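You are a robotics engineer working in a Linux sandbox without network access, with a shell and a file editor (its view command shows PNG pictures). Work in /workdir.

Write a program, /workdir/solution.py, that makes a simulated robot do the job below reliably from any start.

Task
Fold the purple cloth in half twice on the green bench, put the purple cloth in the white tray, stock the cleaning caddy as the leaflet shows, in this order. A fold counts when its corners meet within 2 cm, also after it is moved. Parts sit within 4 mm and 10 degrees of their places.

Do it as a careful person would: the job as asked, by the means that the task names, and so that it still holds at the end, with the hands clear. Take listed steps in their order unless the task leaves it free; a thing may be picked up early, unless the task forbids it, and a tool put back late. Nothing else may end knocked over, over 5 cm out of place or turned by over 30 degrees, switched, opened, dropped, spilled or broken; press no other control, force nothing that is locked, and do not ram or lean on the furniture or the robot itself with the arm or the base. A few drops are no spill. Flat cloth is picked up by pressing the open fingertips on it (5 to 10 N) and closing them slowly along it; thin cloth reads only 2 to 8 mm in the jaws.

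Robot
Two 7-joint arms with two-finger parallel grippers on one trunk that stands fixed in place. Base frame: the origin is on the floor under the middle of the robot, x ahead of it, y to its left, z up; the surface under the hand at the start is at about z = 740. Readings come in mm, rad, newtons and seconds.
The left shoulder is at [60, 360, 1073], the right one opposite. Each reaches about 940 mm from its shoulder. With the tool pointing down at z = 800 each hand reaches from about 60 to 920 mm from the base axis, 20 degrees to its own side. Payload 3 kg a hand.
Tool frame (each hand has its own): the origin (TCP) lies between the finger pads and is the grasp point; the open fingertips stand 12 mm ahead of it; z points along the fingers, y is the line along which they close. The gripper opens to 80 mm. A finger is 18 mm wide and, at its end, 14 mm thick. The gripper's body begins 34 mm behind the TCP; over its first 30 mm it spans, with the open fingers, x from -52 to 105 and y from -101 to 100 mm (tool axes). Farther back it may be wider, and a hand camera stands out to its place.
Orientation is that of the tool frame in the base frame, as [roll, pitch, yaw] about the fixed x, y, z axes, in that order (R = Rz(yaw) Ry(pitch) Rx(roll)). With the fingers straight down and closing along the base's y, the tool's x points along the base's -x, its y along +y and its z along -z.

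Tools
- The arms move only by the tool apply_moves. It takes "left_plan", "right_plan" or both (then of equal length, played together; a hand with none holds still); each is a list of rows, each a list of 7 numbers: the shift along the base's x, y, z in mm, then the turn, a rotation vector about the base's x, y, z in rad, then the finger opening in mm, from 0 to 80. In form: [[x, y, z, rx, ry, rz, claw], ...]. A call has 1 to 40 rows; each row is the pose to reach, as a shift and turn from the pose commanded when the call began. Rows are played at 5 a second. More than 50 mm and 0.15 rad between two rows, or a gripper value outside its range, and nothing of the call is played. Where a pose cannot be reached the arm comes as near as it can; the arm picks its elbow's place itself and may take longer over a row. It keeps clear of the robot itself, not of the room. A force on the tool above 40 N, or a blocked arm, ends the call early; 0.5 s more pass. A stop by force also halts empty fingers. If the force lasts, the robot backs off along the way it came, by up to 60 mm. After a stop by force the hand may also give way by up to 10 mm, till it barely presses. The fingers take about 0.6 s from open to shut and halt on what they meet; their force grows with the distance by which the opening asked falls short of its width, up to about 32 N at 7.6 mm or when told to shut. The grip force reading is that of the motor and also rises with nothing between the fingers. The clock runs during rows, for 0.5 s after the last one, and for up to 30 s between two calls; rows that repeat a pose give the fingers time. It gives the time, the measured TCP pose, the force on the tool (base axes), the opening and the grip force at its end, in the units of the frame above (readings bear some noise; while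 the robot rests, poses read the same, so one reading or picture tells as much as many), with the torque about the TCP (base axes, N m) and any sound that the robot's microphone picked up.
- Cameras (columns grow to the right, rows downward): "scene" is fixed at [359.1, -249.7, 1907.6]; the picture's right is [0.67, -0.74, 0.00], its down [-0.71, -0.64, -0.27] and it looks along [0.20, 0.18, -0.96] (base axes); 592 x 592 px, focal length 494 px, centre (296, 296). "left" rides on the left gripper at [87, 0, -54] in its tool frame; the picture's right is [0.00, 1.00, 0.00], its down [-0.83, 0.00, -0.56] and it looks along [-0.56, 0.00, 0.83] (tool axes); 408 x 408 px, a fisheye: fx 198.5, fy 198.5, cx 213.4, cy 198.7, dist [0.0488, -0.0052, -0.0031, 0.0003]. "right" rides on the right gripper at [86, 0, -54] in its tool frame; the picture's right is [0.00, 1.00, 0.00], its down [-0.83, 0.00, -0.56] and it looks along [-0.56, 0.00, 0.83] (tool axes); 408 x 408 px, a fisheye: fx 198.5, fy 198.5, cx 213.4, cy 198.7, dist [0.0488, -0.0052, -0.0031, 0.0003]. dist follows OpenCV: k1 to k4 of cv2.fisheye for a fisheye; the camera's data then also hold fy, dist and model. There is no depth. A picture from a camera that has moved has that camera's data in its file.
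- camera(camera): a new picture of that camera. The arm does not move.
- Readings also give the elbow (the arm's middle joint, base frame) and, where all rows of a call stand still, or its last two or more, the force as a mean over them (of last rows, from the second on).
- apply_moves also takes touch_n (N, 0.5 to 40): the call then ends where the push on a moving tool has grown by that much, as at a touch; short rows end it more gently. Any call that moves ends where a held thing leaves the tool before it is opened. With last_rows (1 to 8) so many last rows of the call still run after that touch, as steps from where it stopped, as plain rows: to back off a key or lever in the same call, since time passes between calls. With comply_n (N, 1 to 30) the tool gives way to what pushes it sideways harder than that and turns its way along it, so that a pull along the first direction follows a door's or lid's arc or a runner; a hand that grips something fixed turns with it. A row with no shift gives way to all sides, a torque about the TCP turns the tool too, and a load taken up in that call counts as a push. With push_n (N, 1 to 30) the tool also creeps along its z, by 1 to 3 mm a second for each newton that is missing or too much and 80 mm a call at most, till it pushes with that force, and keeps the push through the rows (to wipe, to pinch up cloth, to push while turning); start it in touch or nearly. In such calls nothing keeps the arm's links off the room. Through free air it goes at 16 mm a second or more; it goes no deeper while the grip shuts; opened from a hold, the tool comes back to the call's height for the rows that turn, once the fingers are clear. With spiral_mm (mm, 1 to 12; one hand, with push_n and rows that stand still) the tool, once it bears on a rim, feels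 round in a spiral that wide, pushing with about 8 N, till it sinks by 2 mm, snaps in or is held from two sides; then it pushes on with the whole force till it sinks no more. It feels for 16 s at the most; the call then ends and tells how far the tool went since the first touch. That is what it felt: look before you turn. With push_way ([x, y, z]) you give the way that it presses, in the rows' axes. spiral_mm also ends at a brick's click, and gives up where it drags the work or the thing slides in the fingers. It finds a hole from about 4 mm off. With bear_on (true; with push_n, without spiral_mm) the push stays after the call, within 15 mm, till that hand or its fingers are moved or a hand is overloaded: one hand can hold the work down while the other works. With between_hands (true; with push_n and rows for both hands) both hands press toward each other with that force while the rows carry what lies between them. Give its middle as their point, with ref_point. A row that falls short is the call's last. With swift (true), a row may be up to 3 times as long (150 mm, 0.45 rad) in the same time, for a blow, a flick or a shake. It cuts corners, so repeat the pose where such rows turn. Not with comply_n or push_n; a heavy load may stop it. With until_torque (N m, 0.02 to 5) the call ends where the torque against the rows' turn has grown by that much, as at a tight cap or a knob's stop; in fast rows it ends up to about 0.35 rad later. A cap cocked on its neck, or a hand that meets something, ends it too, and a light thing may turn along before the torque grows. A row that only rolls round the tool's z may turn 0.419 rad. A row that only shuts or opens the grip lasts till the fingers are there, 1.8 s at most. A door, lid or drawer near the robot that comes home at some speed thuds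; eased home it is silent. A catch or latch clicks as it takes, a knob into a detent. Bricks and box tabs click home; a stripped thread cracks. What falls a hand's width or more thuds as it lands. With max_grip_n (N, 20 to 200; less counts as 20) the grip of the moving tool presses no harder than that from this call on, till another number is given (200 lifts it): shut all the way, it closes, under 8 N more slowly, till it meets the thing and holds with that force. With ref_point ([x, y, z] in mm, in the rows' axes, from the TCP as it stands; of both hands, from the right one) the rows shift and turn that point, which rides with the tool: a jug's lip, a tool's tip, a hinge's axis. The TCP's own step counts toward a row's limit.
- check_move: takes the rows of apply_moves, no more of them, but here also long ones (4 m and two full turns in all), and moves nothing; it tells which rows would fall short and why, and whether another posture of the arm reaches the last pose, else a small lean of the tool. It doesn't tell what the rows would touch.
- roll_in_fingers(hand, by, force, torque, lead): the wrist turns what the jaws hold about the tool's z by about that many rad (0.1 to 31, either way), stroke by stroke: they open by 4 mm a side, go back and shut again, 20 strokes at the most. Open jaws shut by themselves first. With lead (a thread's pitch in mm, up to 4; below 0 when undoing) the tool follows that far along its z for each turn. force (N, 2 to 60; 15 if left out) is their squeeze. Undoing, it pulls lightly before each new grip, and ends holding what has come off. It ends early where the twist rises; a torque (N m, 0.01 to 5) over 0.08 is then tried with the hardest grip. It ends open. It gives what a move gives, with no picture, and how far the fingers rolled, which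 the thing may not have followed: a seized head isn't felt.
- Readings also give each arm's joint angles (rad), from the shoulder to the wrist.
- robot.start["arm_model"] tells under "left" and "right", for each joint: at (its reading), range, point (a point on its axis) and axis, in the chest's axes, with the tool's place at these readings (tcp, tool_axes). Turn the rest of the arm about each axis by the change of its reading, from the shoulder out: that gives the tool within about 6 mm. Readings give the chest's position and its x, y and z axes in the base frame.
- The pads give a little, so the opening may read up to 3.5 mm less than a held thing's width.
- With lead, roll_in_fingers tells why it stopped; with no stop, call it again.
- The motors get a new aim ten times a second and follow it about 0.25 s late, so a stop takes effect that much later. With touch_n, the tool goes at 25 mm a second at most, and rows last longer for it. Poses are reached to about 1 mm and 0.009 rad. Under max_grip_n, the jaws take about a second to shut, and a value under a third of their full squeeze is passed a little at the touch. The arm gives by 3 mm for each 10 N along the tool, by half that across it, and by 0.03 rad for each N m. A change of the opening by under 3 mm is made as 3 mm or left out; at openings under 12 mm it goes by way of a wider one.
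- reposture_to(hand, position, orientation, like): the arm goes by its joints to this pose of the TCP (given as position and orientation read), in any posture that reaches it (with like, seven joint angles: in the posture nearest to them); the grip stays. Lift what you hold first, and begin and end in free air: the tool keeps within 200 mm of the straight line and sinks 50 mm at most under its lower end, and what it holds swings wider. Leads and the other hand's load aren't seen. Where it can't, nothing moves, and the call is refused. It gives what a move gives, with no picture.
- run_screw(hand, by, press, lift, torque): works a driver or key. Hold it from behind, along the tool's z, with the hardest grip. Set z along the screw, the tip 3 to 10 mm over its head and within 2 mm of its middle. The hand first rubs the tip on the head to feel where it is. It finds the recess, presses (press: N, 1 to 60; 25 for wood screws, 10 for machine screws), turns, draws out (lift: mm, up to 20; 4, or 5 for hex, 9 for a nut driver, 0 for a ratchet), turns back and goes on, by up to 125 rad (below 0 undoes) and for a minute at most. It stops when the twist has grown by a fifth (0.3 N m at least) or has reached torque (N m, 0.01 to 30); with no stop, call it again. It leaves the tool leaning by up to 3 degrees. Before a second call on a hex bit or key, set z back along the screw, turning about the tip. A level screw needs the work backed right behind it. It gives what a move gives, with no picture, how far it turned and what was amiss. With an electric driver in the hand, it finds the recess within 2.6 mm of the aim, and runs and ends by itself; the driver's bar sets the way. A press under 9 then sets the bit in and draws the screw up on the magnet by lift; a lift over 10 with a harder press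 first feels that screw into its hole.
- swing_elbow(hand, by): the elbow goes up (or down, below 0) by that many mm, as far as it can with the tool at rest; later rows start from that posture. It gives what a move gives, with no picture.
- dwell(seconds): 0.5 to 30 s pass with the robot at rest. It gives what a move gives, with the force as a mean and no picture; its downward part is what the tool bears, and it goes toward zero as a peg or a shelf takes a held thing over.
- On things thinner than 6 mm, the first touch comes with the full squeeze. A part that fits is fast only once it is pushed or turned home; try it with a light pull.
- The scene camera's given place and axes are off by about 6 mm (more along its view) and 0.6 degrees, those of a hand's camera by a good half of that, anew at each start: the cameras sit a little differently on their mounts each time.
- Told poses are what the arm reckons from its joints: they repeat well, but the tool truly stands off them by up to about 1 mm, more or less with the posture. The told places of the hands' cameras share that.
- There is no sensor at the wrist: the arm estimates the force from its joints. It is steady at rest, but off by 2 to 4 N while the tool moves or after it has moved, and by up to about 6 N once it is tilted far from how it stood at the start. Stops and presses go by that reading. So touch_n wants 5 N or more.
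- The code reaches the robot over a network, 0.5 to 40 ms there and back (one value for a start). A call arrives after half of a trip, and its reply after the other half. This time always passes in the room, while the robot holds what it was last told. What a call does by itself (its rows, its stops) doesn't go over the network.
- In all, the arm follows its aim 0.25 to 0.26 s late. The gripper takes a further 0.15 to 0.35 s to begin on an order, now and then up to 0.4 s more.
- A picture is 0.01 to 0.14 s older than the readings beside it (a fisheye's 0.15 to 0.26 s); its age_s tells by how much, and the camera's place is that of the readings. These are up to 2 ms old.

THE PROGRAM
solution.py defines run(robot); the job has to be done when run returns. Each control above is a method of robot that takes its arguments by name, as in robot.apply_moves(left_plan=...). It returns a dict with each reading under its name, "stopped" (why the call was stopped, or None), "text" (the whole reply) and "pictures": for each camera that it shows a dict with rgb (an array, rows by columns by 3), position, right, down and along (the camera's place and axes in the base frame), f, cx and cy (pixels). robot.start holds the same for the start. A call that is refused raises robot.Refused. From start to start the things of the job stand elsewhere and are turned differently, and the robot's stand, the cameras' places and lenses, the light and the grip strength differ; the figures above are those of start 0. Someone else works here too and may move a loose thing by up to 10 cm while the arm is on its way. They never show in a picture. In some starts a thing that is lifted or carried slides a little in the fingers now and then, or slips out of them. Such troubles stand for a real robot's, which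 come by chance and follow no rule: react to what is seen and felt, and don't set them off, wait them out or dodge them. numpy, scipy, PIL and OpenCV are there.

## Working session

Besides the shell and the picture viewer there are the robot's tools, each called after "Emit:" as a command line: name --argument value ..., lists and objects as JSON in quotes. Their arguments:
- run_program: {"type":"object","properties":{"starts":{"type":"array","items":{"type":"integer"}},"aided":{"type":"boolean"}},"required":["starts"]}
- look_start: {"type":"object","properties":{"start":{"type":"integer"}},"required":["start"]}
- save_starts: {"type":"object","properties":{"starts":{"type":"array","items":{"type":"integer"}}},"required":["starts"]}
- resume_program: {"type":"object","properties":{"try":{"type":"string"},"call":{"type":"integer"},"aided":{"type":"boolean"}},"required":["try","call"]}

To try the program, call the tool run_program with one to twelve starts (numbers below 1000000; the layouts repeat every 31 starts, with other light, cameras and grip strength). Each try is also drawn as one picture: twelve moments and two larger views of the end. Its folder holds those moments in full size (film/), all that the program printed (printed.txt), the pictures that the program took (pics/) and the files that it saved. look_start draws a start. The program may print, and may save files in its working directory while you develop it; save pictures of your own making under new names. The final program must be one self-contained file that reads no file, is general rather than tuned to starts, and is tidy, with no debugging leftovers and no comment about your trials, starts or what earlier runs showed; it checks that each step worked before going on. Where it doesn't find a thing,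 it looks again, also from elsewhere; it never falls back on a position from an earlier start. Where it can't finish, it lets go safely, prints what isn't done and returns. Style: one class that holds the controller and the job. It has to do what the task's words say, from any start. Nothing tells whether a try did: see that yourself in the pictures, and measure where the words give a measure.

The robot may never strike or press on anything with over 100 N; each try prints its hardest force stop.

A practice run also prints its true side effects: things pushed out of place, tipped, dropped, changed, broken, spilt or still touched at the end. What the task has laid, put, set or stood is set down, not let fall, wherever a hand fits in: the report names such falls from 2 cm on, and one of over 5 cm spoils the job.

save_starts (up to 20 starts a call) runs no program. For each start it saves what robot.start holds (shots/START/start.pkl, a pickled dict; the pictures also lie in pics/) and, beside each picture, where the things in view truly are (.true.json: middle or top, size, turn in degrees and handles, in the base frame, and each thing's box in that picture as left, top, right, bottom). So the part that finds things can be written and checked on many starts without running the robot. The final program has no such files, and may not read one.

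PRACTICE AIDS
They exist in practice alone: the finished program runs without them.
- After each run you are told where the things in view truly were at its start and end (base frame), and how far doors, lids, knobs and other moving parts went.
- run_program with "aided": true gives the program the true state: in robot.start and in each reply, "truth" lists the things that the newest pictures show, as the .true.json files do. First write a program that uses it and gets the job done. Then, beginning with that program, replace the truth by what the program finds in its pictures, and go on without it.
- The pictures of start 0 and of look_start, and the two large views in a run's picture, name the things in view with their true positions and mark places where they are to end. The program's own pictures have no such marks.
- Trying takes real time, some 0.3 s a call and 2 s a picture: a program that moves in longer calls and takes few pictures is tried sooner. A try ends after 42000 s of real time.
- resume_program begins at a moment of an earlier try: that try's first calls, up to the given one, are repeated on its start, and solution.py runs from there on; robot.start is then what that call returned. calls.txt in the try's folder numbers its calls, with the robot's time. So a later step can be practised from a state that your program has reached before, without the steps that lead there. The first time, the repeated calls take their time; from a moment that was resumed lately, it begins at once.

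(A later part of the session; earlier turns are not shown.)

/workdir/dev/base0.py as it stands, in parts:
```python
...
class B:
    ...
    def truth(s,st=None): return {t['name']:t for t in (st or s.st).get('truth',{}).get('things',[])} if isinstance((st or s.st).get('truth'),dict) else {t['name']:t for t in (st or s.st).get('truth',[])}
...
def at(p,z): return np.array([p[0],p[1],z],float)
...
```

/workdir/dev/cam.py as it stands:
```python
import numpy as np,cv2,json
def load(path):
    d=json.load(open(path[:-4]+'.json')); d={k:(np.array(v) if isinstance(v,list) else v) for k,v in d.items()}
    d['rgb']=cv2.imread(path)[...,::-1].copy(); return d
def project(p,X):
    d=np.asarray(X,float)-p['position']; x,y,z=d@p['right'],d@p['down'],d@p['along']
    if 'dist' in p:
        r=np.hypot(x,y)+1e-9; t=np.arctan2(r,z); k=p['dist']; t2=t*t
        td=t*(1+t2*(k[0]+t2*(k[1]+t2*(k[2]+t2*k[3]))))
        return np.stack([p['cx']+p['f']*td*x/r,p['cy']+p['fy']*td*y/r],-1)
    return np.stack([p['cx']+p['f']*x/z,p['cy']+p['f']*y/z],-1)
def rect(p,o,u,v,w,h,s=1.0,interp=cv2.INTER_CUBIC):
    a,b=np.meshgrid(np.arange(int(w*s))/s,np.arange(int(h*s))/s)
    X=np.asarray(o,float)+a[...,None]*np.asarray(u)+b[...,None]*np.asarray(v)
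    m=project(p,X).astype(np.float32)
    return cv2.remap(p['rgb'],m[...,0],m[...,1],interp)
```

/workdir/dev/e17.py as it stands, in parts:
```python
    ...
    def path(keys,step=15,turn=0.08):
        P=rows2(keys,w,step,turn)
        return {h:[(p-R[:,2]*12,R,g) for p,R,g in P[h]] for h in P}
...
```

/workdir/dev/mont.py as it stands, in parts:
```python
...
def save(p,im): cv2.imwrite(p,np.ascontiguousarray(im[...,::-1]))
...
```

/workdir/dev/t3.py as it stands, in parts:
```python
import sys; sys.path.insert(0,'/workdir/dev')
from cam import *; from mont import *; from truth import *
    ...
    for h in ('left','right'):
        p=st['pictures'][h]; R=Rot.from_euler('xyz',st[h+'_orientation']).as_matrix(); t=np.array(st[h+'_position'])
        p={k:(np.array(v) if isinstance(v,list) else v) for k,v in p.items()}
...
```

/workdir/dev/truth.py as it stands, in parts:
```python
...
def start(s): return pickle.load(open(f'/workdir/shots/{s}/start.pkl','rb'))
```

View /workdir/view/a.png

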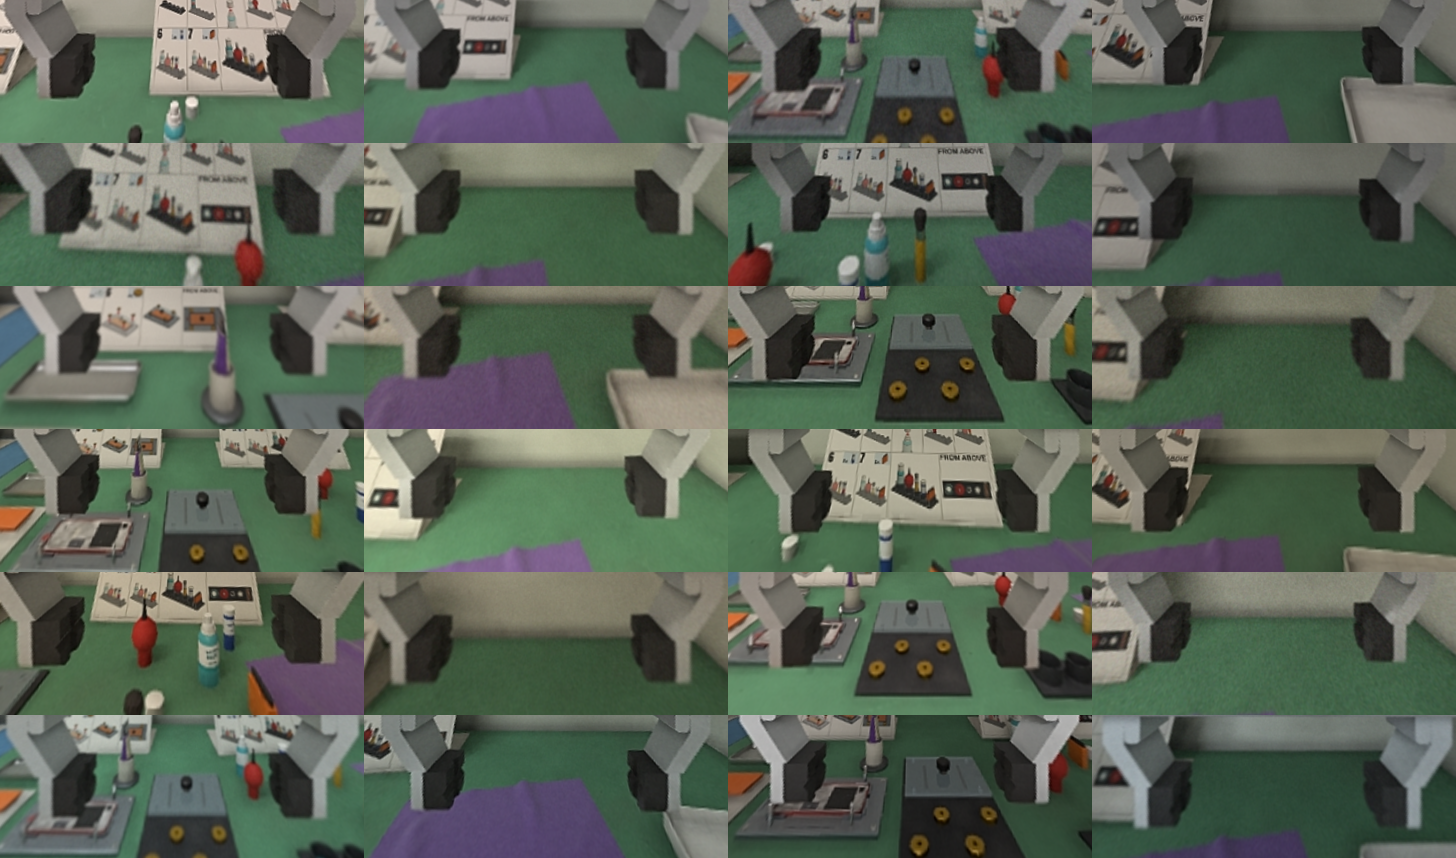

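View /workdir/view/b.png

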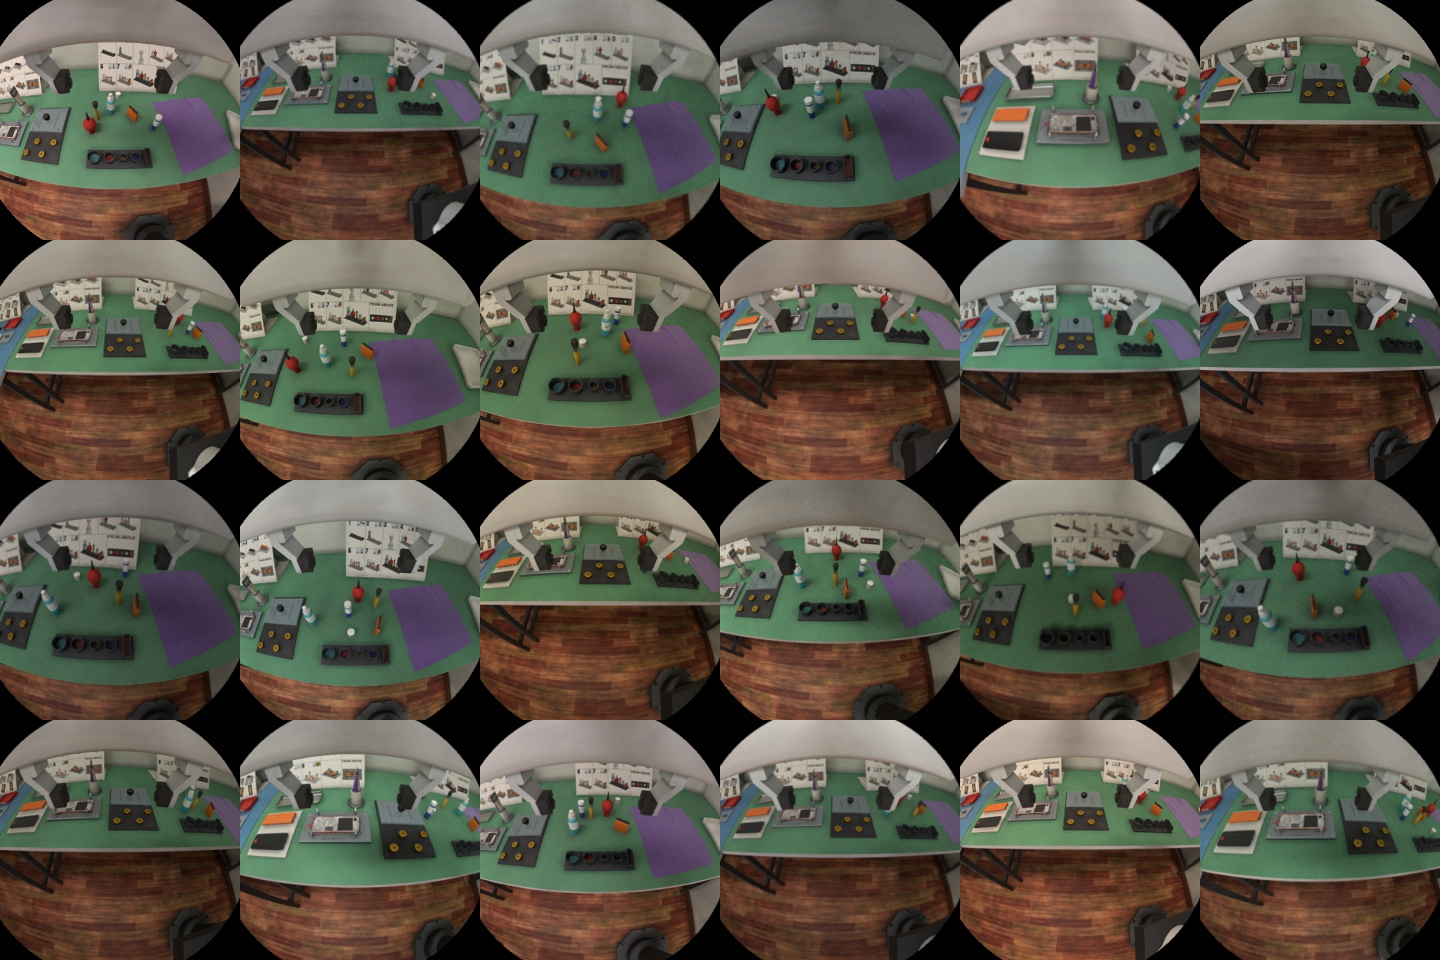

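```bash
cd /workdir; cat > dev/vis.py <<'E'
import numpy as np, cv2
from scipy.optimize import least_squares
from scipy.spatial.transform import Rotation
def project(view, points):
    d = np.asarray(points, float) - view["position"]
    x, y, z = d @ view["right"], d @ view["down"], d @ view["along"]
    if "dist" in view:
        r = np.hypot(x, y) + 1e-9
        t = np.arctan2(r, z)
        scale = t * np.polyval([*view["dist"][::-1], 1], t * t) / r
    else:
        scale = 1 / np.maximum(z, 1)
    return np.stack([view["cx"] + view["f"] * scale * x, view["cy"] + view.get("fy", view["f"]) * scale * y], -1)
def sample(image, pixels):
    flat = np.asarray(pixels, np.float32).reshape(-1, 2)
    from scipy.ndimage import map_coordinates
    if image.ndim==2: return map_coordinates(image, flat.T[::-1], order=1).reshape(np.shape(pixels)[:-1])
    return np.stack([sample(image[...,k],pixels) for k in range(image.shape[2])],-1)
def lathe(*profile, at=(0, 0)):
    a = np.linspace(0, 2 * np.pi, 32, endpoint=False)
    return np.array([[at[0] + r * np.cos(t), at[1] + r * np.sin(t), z] for z, r in profile for t in a])
def block(x, y, z):
    return np.array([[a, b, c] for a in x for b in y for c in z], float)
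def outline(view, pieces, spacing=2.0):
    """Points on the silhouette of convex pieces, with outward normals in the picture."""
    hulls=[]; out=[]
    for piece in pieces:
        px = project(view, piece).astype(np.float32)
        order = cv2.convexHull(px, returnPoints=False)[:, 0]
        ring = piece[order]
        pts=[]
        for a,b in zip(ring,np.roll(ring,-1,0)):
            n=max(1,int(np.linalg.norm(b-a)/spacing)); pts+= [a+(b-a)*(k+.5)/n for k in range(n)]
        pts=np.array(pts); q=project(view,pts); hulls.append(q.astype(np.float32))
        t=np.roll(q,-1,0)-np.roll(q,1,0); nrm=np.c_[t[:,1],-t[:,0]]; nrm/=np.linalg.norm(nrm,axis=1)[:,None]+1e-9
        out.append((pts,q,nrm))
    P=[];N=[]
    for i,(pts,q,nrm) in enumerate(out):
        free=[all(cv2.pointPolygonTest(h,(float(u[0]),float(u[1])),False)<0 for j,h in enumerate(hulls) if j!=i) for u in q+nrm*0.7]
        P.append(pts[free]); N.append(nrm[free])
    return np.vstack(P),np.vstack(N)
def edges(view, pixels, normals, reach):
    s=np.arange(-reach-1,reach+1.01,0.25)
    prof=sample(view['image'],pixels[:,None]+s[None,:,None]*normals[:,None])
    g=np.linalg.norm(prof[:,8:]-prof[:,:-8],axis=2); s=s[4:-4]
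    k=np.argmax(g*np.exp(-0.5*(s/(1.5*reach))**2),1); peak=g[np.arange(len(g)),k]
    w=np.clip(g-0.7*peak[:,None],0,None)*(np.abs(s[None]-s[k][:,None])<1.6)
    off=(w*s).sum(1)/(w.sum(1)+1e-9)
    return pixels+off[:,None]*normals, peak*(k>0)*(k<len(s)-1)
def prep(p):
    v={k:(np.array(x,float) if isinstance(x,list) else x) for k,x in p.items()}
    v['image']=cv2.GaussianBlur(v['rgb'].astype(np.float32),(0,0),0.6); return v
E
cat > dev/t4.py <<'E'
import sys; sys.path.insert(0,'/workdir/dev')
from cam import rect,load; from mont import *; from truth import *; from vis import *
np.set_printoptions(precision=2,suppress=True,linewidth=170)
# mean finger picture after alignment on the dark pads
acc=[];sh=[]
S=6
def patch(p,t,R,sg,dy=0,dz=0): return rect(p,t+R@[9,sg*(30+dy),-20+dz],sg*R[:,1],R[:,2],40,42,S).astype(np.float32)
data=[]
for s in range(40):
    st=start(s)
    for h in ('left','right'):
        p=prep(st['pictures'][h]); R=Rotation.from_euler('xyz',st[h+'_orientation']).as_matrix(); t=p['position']-R@[86.5,0,-53.7]
        data.append((p,t,R))
def feat(a): g=np.log(a.mean(2)+8); return (g-g.mean()).astype(np.float32)
ims=[]
for sg in (1,-1):
    ref=feat(patch(*data[1],sg))
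    for it in range(2):
        sh=[];acc=[]
        for p,t,R in data:
            a=feat(patch(p,t,R,sg)); m=cv2.matchTemplate(a,ref[9*S:33*S,10*S:27*S],cv2.TM_CCOEFF_NORMED); k=np.unravel_index(m.argmax(),m.shape)
            sh.append([k[1]/S-10,k[0]/S-9,m.max()])
        sh=np.array(sh); mu=sh[:,:2].mean(0)
        acc=[patch(p,t,R,sg,*(d[:2]-mu)) for (p,t,R),d in zip(data,sh)]; mean=np.mean(acc,0); ref=feat(mean)
    print(sg,mu,sh.std(0),sh[:,2].min(),np.abs(sh[:,:2]).max(0))
    im=cv2.resize(np.clip(mean*1.5,0,255).astype(np.uint8),None,fx=3,fy=3,interpolation=cv2.INTER_CUBIC)
    for y in range(30,70,2): cv2.line(im,((y-30)*18+1,0),((y-30)*18+1,756 if y%10==0 else 15),(255,255,0),1)
    for z in range(-20,22,2): cv2.line(im,(0,(z+20)*18+1),(720 if z%10==0 else 15,(z+20)*18+1),(255,255,0),1)
    ims.append(im)
save('view/a.png',np.hstack(ims))
E
python dev/t4.py
```

```text
1 [-0.06 -0.09] [2.8  3.07 0.02] 0.9002172350883484 [8.83 7.33]
-1 [-0.04 -0.07] [2.99 3.14 0.02] 0.8871628642082214 [8.17 7.33]
```

View /workdir/view/a.png

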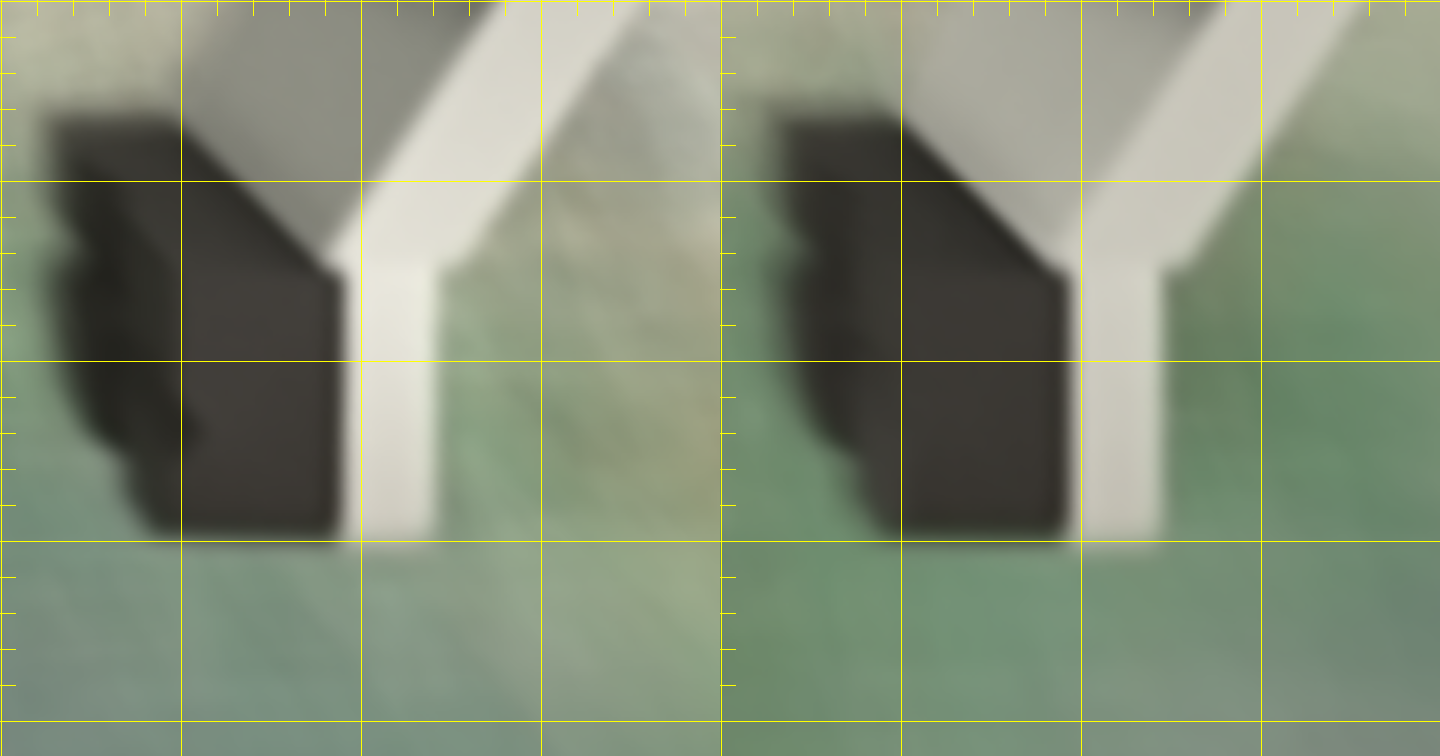

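```bash
cd /workdir; cat >> dev/vis.py <<'E'
def search(score, centre, spans, rounds=3, steps=9):
    centre, spans = np.array(centre, float), np.array(spans, float)
    axes = [np.linspace(-1, 1, steps) if s else [0] for s in spans]
    grid = np.stack(np.meshgrid(*axes), -1).reshape(-1, len(spans))
    for _ in range(rounds):
        trials = centre + grid * spans
        values = score(trials)
        centre, spans = trials[np.argmax(values)], spans * 3 / (steps - 1)
    return centre, values.max()
def pad_edges(side):
    t=np.linspace(0,1,7)[:,None]
    lines=[((9,49.2,-3),(9,49.2,8),(0,1,0)),((9,40.5,9.9),(9,47.5,9.9),(0,0,1)),((9,47,-7.0),(9,41,-12.5),(0,.68,-.73))]
    P=np.vstack([np.array(a)+t*(np.array(b)-a) for a,b,_ in lines])*[1,side,1]
    N=np.vstack([np.tile(n,(7,1)) for *_,n in lines])*[1,side,1]
    return P,N
def calibrate(view,t,R):
    P,N=[np.vstack(x) for x in zip(pad_edges(1),pad_edges(-1))]
    grey=np.log(view['image'].mean(2)+15)
    def score(D,w):
        a,b=[sample(grey,project(view,t+(P+s*w*N-D[:,None])@R.T)) for s in (1,-1)]
        return (a-b).mean(1)
    d,_=search(lambda D:score(D,2.0),[0,0,0],[10,10,10],1,15)
    grey=view['image'].mean(2)
    return search(lambda D:score(D,0.7),d,[2,2,2],4)
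def toolframe(p):
    M=np.array([[0,1,0],[-.8270,0,-.5622],[-.5622,0,.8270]])
    R=np.array([p['right'],p['down'],p['along']]).T@M
    return p['position']-R@[86.5,0,-53.7],R
E
cat > dev/t5.py <<'E'
import sys,glob; sys.path.insert(0,'/workdir/dev')
from cam import rect,load; from mont import *; from truth import *; from vis import *
np.set_printoptions(precision=2,suppress=True,linewidth=170)
D=[]
for s in range(40):
    for h in ('left','right'):
        p=prep(start(s)['pictures'][h]); D.append(calibrate(p,*toolframe(p))[0])
D=np.array(D); print(D.mean(0),D.std(0),D.min(0),D.max(0),D[:2]); print(np.corrcoef(D.T))
for f in sorted(glob.glob('runs/033_start0/pics/*t.png'))+sorted(glob.glob('runs/004_start0/pics/*left.png')):
    p=prep(load(f)); print(f,*calibrate(p,*toolframe(p)))
E
python dev/t5.py
```

```text
[ 0.13  0.14 -0.3 ] [3.25 1.85 3.41] [-8.66 -5.36 -7.83] [7.14 4.72 8.86] [[-1.76 -1.   -1.81]
 [ 1.93 -1.66 -1.31]]
[[ 1.   -0.04 -0.5 ]
 [-0.04  1.   -0.05]
 [-0.5  -0.05  1.  ]]
runs/033_start0/pics/000_left.png [-1.76 -1.   -1.81] 69.00924
runs/033_start0/pics/000_right.png [ 1.93 -1.66 -1.31] 53.26717
runs/033_start0/pics/004_left.png [-1.71 -1.02 -1.81] 79.42941
runs/033_start0/pics/006_left.png [-1.73 -1.03 -1.74] 63.008476
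runs/033_start0/pics/008_left.png [-1.76 -1.07 -1.71] 66.56618
runs/033_start0/pics/012_left.png [-1.79 -0.97 -1.79] 56.09972
runs/033_start0/pics/014_left.png [-1.81 -0.97 -1.79] 73.28974
runs/033_start0/pics/018_right.png [ 2.08 -1.66 -1.27] 77.21073
runs/033_start0/pics/020_right.png [ 2.07 -1.64 -1.26] 78.548325
runs/033_start0/pics/023_right.png [ 2.09 -1.64 -1.26] 71.47181
runs/033_start0/pics/025_right.png [ 2.1  -1.66 -1.27] 69.99584
runs/004_start0/pics/000_left.png [-1.76 -1.   -1.81] 69.00924
runs/004_start0/pics/004_left.png [-1.76 -0.97 -1.79] 77.8502
runs/004_start0/pics/006_left.png [-1.73 -0.97 -1.79] 74.59484
runs/004_start0/pics/009_left.png [-1.73 -0.97 -1.79] 74.89229
runs/004_start0/pics/012_left.png [-1.79 -0.97 -1.79] 65.05147
runs/004_start0/pics/015_left.png [-1.76 -0.97 -1.77] 53.90624
runs/004_start0/pics/018_left.png [-1.79 -0.97 -1.79] 65.49844
```

```bash
cd /workdir; cat > dev/t6.py <<'E'
import sys,glob; sys.path.insert(0,'/workdir/dev')
from cam import rect,load; from mont import *; from truth import *; from vis import *
np.set_printoptions(precision=2,suppress=True,linewidth=170)
def cal(f):
    p=prep(load(f)); t,R=toolframe(p); p['position']=p['position']+R@calibrate(p,t,R)[0]; return p
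V=[cal(f) for f in ['runs/033_start0/pics/012_left.png','runs/033_start0/pics/014_left.png','runs/004_start0/pics/012_left.png','runs/004_start0/pics/015_left.png','runs/033_start0/pics/004_left.png','runs/033_start0/pics/008_left.png']]
a=np.linspace(0,2*np.pi,40,endpoint=False); ring=np.c_[np.cos(a),np.sin(a),0*a]
if __name__=='__main__':
  for y0,r0 in ((85,19),(33,15.5),(-13,10.5),(-52,14)):
    def score(T):
        P=lambda dr:(np.c_[T[:,0]+547,T[:,1]+288,T[:,2]][:,None]+(T[:,3,None,None]+dr)*ring)
        return sum((2*sample(v['image'][...,1],project(v,P(1.2)))-sample(v['image'][...,1],project(v,P(-1.2)))-sample(v['image'][...,1],project(v,P(3.6)))).clip(-15,15).mean(1) for v in V[:4])
    print(search(score,[0,y0,772,r0],[4,5,6,3],4))
  ims=[]
  for v,z in ((V[1],746),(V[2],746),(V[1],772),(V[2],772)):
    im=rect(v,[547+45,288+130,z],[0,-1,0],[-1,0,0],260,90,5); im=np.clip(im*1.7,0,255).astype(np.uint8)
    for y in range(-130,130,10): cv2.line(im,((130-y)*5,0),((130-y)*5,450 if y%50==0 else 10),(255,255,0),1)
    for x in range(-40,50,10): cv2.line(im,(0,(45-x)*5),(1300 if x==0 else 10,(45-x)*5),(255,255,0),1)
    ims.append(im)
  save('view/a.png',np.vstack([ims[0],ims[2]]))
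E
python dev/t6.py
```

```text
(array([  1.21,  86.45, 774.47,  20.5 ]), np.float32(53.967125))
(array([ -0.19,  33.23, 775.16,  15.64]), np.float32(58.700764))
(array([  0.06, -12.47, 774.39,  10.65]), np.float32(51.617645))
(array([  0.02, -52.49, 773.96,  13.54]), np.float32(50.050053))
```

View /workdir/view/a.png

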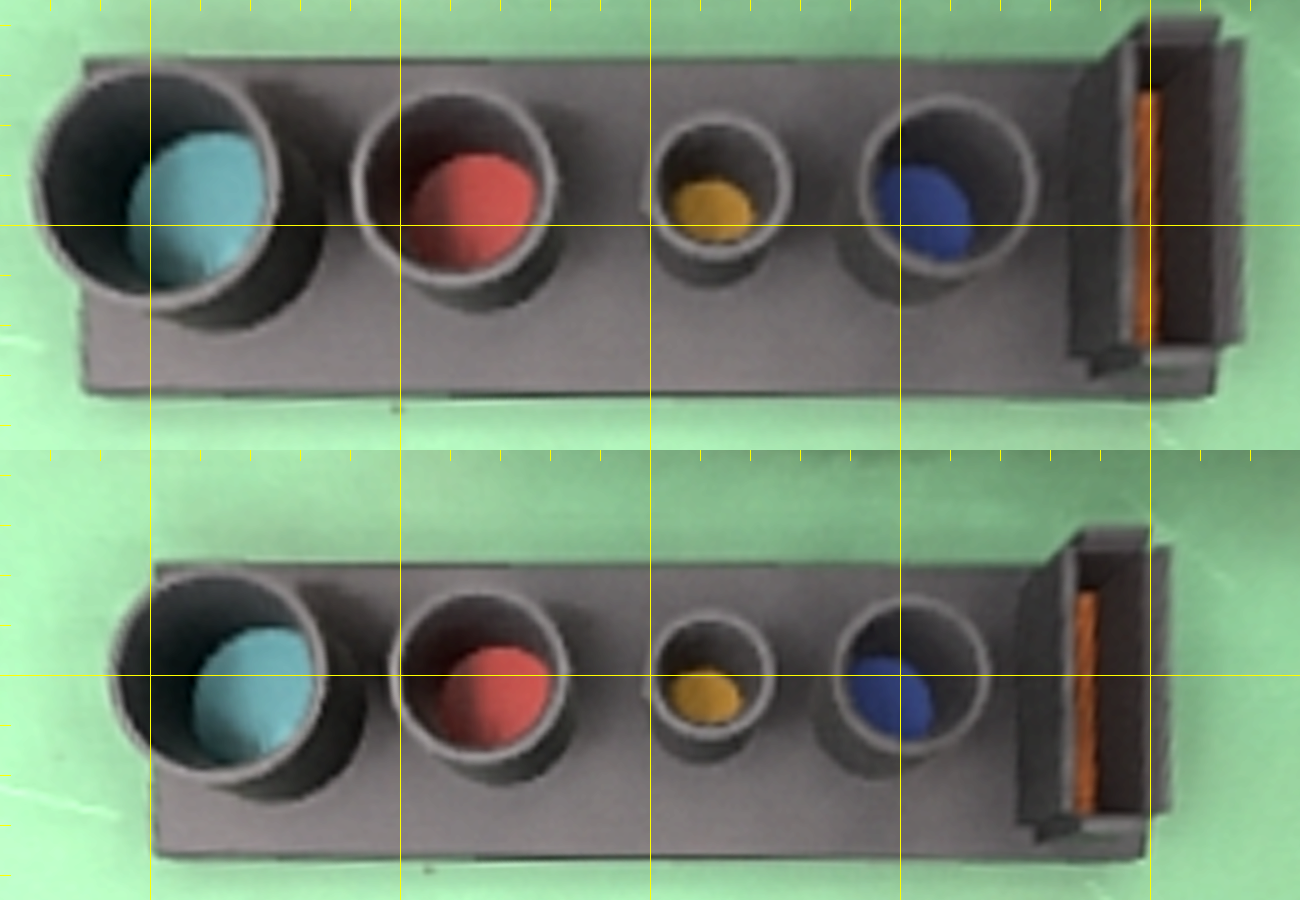

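```bash
cd /workdir; cat > dev/t7.py <<'E'
import sys,glob; sys.path.insert(0,'/workdir/dev')
from t6 import *
def ridge(Pf,views,w):
    def score(T):
        return sum((2*sample(v['image'][...,1],project(v,Pf(T,0)))-sample(v['image'][...,1],project(v,Pf(T,-w)))-sample(v['image'][...,1],project(v,Pf(T,w)))).clip(-25,25).mean(1) for v in views)
    return score
for y0,r0 in ((85,20),(33,16.5),(-13,11.5),(-52,14)):
    f=lambda T,dr:(np.c_[T[:,0]+547,T[:,1]+288,T[:,2]][:,None]+(T[:,3,None,None]+dr)*ring)
    print([search(ridge(f,vs,2.4),[0,y0,774,r0],[2,2,zz,1.5],4)[0] for vs,zz in ((V[:4],2),(V[:1],0),(V[1:2],0),(V[2:3],0),(V[3:4],0))])
u=np.linspace(-1,1,9)
def f(T,d):
    X,Y,Z,A,Bw=[T[:,i,None] for i in range(5)]; o=np.ones(9)
    x=np.hstack([X+u*20,X+u*20,X+(A+d)*o,X-(A+d)*o]); y=np.hstack([Y+(Bw+d)*o,Y-(Bw+d)*o,Y+u*5,Y+u*5])
    return np.stack([x+547,y+288,Z+0*x],-1)
print(search(ridge(f,V[:4]+V[5:],3),[0,-94,770,29.5,9.5],[2,3,5,2,2],4,5))
PARTS={
'mister':[lathe((0,16.5),(73,16.5),(78,15.3),(82,12.5)),lathe((82,12.3),(88,12.3)),lathe((88,10),(96,10)),lathe((96,6),(109,6))],
'blower':[lathe((0,13),(26,13)),lathe((25,13),(35,20),(44,22.7),(52,23.2),(62,21.5),(72,17),(82,9.5)),lathe((82,4.6),(118,2.2))],
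'brush':[lathe((0,7.7),(63,7.7)),lathe((63,6.5),(77,6.5)),lathe((77,7),(94,9.7),(101,8.5),(105,5))],
'swabs':[lathe((0,10.7),(70,10.7)),lathe((70,11.5),(82,11.5))],
'squeegee':[block((-6,6),(-26,26),(0,52)),block((-2,2),(-24,24),(52,62))],
'cap':[lathe((0,13),(26,13))]}
P={k:cal(f'runs/033_start0/pics/{k}_left.png') for k in ('004','006','008')}
ims=[]
for (k,c,yaw),(n,pc) in zip([('006',(757,320),0),('004',(660,394),0),('006',(721,376),0),('008',(675,146),0),('006',(726,232),-53),('006',(857,288),0)],PARTS.items()):
    p=P[k]; w,h,s=60,140,4
    d=np.array([c[0],c[1],0.])-p['position']*[1,1,0]; d/=np.linalg.norm(d); r=np.cross(d,[0,0,1.]); o=np.array([c[0],c[1],740+h-10.])-r*w/2
    im=rect(p,o,r,[0,0,-1.],w,h,s).copy(); Rz=Rotation.from_euler('z',yaw,degrees=True).as_matrix()
    pts,_=outline(p,[q@Rz.T+[*c,740] for q in pc])
    C=p['position']; t=((o-C)@d)/((pts-C)@d); q=C+(pts-C)*t[:,None]-o
    for a,b in zip(q@r*s,-q[:,2]*s): cv2.circle(im,(int(round(a)),int(round(b))),1,(255,255,0),-1)
    for z in range(0,130,10): cv2.line(im,(0,(130-z)*s),(8,(130-z)*s),(255,255,0),1)
    ims.append(im)
save('view/a.png',np.hstack(ims))
E
python dev/t7.py
```

```text
[array([  1.  ,  86.16, 774.4 ,  21.62]), array([  0.31,  86.12, 774.  ,  21.78]), array([ -0.53,  86.54, 774.  ,  21.02]), array([  1.06,  86.04, 774.  ,  21.54]), array([  1.76,  86.36, 774.  ,  22.02])]
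[array([ -0.07,  33.38, 774.93,  16.93]), array([  0.09,  33.43, 774.  ,  16.94]), array([ -0.24,  32.96, 774.  ,  16.61]), array([  1.08,  31.76, 774.  ,  16.8 ]), array([  1.26,  33.54, 774.  ,  17.08])]
[array([  0.2 , -12.57, 773.4 ,  11.79]), array([ -2.05, -12.39, 774.  ,  11.88]), array([ -0.45, -12.66, 774.  ,  11.75]), array([  0.64, -14.27, 774.  ,  11.79]), array([  0.81, -11.94, 774.  ,  11.94])]
[array([  0.48, -52.94, 772.3 ,  14.8 ]), array([ -1.99, -52.12, 774.  ,  15.03]), array([ -0.71, -51.97, 774.  ,  14.41]), array([  0.91, -53.01, 774.  ,  14.87]), array([  0.81, -51.62, 774.  ,  15.12])]
(array([  0.58, -94.63, 772.5 ,  31.36,  10.08]), np.float32(80.75623))
```

View /workdir/view/a.png

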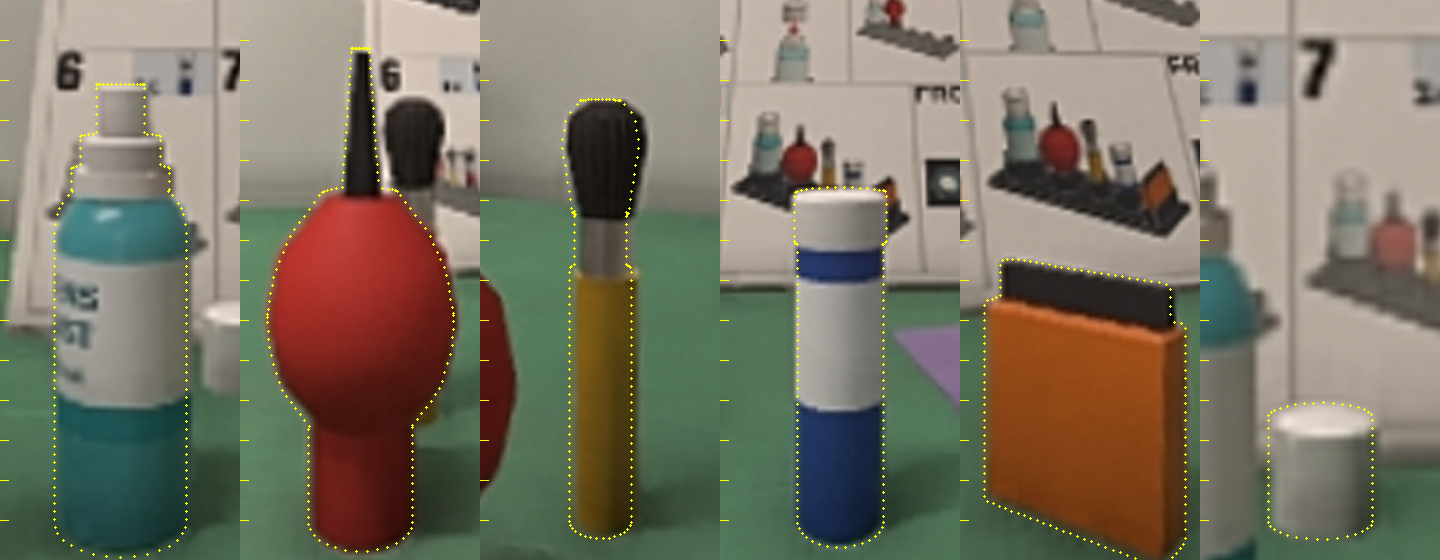

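```bash
cd /workdir; cat > dev/t8.py <<'E'
import sys,glob; sys.path.insert(0,'/workdir/dev')
from cam import rect,load; from mont import *; from truth import *; from vis import *
np.set_printoptions(precision=2,suppress=True,linewidth=170)
def hsv(rgb): return cv2.cvtColor(rgb.astype(np.float32).reshape(-1,1,3),cv2.COLOR_RGB2HSV).reshape(rgb.shape)
S={}; G=[]
for s in range(40):
    T=truth(s)
    for h in ('left','right','scene'):
        p=prep(start(s)['pictures'][h])
        if h!='scene':
            t,R=toolframe(p); p['position']=p['position']+R@calibrate(p,t,R)[0]
        H=hsv(p['image']); m=(H[...,0]>105)&(H[...,0]<175)&(H[...,1]>0.25)&(H[...,2]>25); g=np.median(p['image'][m],0); G.append(g)
        im=p['image']*np.array([62,108,76])/g
        def add(n,X):
            X=np.atleast_2d(X); px=project(p,X); ok=(px>5).all(1)&(px<len(im)-5).all(1)&(np.linalg.norm(X-p['position'],axis=1)<(520 if h!='scene' else 2000))
            if h!='scene': ok&=(px[:,1]<240)&(np.hypot(*(px-[213,199]).T)<200)
            if ok.any(): S.setdefault(n+('*' if h=='scene' else ''),[]).append(hsv(sample(im,px[ok])))
        def front(n,name,z,r):
            if name not in T or h=='scene': return
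            c=np.array([*T[name]['centre'][:2],740.]); e=(p['position']-c)*[1,1,0]; e/=np.linalg.norm(e); add(n,c+e*r+[0,0,z])
        front('teal lo','teal mister',12,16.5); front('teal hi','teal mister',76,16); front('label','teal mister',50,16.5); front('red','red dust blower',55,23); front('yellow','yellow lens brush',35,7.7)
        front('head','yellow lens brush',95,9); front('blue','blue swab tube',14,10.7); front('swabtop','blue swab tube',82,0); front('orange','orange squeegee',25,6); front('captop','white mister cap',26,0); front('capside','white mister cap',10,13)
        if 'purple cloth' in T and h!='left': c=np.array(T['purple cloth']['own_corners']); add('purple',c*.8+c.mean(0)*.2)
        if 'cleaning caddy' in T and h!='right': add('caddy',[[520,T['cleaning caddy']['centre'][1]+d,746] for d in (-60,0,60)]); add('green',[[490,T['cleaning caddy']['centre'][1]+d,740] for d in (-60,0,60)])
        if 'tray' in T: add('tray',np.array(T['tray']['top']))
        add('floor',[[150,-100,0],[200,200,0]] if h=='scene' else [[440,p['position'][1],700]])
print(np.percentile(G,[0,10,50,90,100],axis=0))
for n,v in sorted(S.items()):
    v=np.vstack(v); v[:,0]=np.where(v[:,0]>330,v[:,0]-360,v[:,0]); print(f'{n:9s}',len(v),*[np.percentile(v[:,k],[2,10,25,50,75,90,98]).round(2 if k==1 else 0) for k in range(3)])
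E
python dev/t8.py
```

```text
[[ 42.09  61.73  43.14]
 [ 51.03  76.42  55.07]
 [ 62.53  91.82  67.22]
 [ 79.9  116.12  85.23]
 [ 96.86 139.42 102.34]]
blue      22 [208. 211. 213. 214. 215. 216. 217.] [0.67 0.69 0.7  0.71 0.74 0.75 0.79] [44. 50. 58. 70. 79. 84. 91.]
caddy     72 [146. 153. 156. 158. 159. 162. 166.] [0.14 0.15 0.16 0.17 0.18 0.18 0.19] [41. 47. 50. 56. 58. 62. 65.]
caddy*    72 [116. 137. 141. 154. 161. 164. 175.] [0.12 0.13 0.14 0.16 0.32 0.39 0.41] [ 39.  47.  60.  69. 117. 133. 225.]
capside   18 [ 43. 123. 128. 133. 136. 137. 139.] [0.14 0.15 0.16 0.18 0.2  0.21 0.57] [ 76.  80.  87. 107. 118. 153. 165.]
captop    16 [116. 124. 126. 134. 136. 139. 141.] [0.13 0.13 0.14 0.14 0.15 0.16 0.16] [143. 147. 166. 182. 199. 209. 222.]
floor     77 [ 21.  25.  28.  36.  73. 135. 140.] [0.28 0.32 0.38 0.45 0.53 0.62 0.66] [ 45.  57.  71.  83.  99. 120. 129.]
floor*    39 [ 24.  26.  27. 125. 138. 145. 149.] [0.13 0.14 0.15 0.18 0.48 0.51 0.54] [ 31.  35.  38.  80. 110. 172. 257.]
green     72 [137. 138. 138. 139. 139. 140. 141.] [0.41 0.41 0.41 0.42 0.43 0.43 0.43] [108. 114. 116. 121. 125. 129. 132.]
green*    72 [125. 132. 138. 139. 140. 141. 141.] [0.12 0.14 0.39 0.41 0.42 0.43 0.43] [ 53. 114. 123. 138. 145. 150. 176.]
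head      20 [ 74.  84.  88.  96. 102. 108. 118.] [0.11 0.12 0.14 0.15 0.16 0.18 0.19] [27. 31. 33. 36. 39. 42. 44.]
label     20 [132. 137. 142. 145. 148. 150. 155.] [0.16 0.16 0.17 0.18 0.18 0.2  0.2 ] [130. 138. 147. 159. 168. 175. 202.]
orange    28 [29. 32. 32. 33. 33. 35. 36.] [0.65 0.68 0.75 0.8  0.83 0.84 0.88] [ 69.  75.  95. 103. 116. 120. 130.]
purple    98 [249. 252. 253. 254. 255. 257. 257.] [0.31 0.32 0.33 0.35 0.36 0.37 0.38] [ 96. 105. 110. 116. 119. 126. 130.]
purple*   160 [129. 143. 252. 254. 255. 256. 258.] [0.12 0.14 0.32 0.35 0.37 0.38 0.39] [ 62. 101. 106. 114. 122. 180. 222.]
red       18 [5. 5. 7. 7. 8. 8. 8.] [0.72 0.73 0.73 0.75 0.76 0.77 0.78] [ 79.  85.  87. 104. 111. 114. 134.]
swabtop   18 [120. 128. 131. 134. 139. 140. 143.] [0.12 0.13 0.14 0.14 0.15 0.16 0.17] [157. 169. 175. 192. 210. 215. 221.]
teal hi   14 [171. 172. 173. 174. 174. 175. 176.] [0.52 0.52 0.53 0.55 0.56 0.57 0.6 ] [121. 125. 127. 136. 139. 146. 151.]
teal lo   20 [168. 170. 170. 171. 173. 174. 176.] [0.62 0.63 0.63 0.63 0.65 0.67 0.68] [ 60.  71.  77.  85.  88.  92. 110.]
tray      35 [ 99. 108. 112. 114. 118. 121. 125.] [0.13 0.13 0.14 0.14 0.15 0.16 0.17] [118. 137. 152. 160. 168. 173. 177.]
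tray*     40 [103. 108. 110. 115. 123. 130. 152.] [0.12 0.12 0.13 0.14 0.15 0.16 0.17] [117. 131. 144. 156. 174. 183. 216.]
yellow    25 [52. 53. 53. 54. 55. 55. 58.] [0.72 0.73 0.77 0.79 0.81 0.83 0.86] [ 75.  79.  98. 104. 110. 115. 141.]
```

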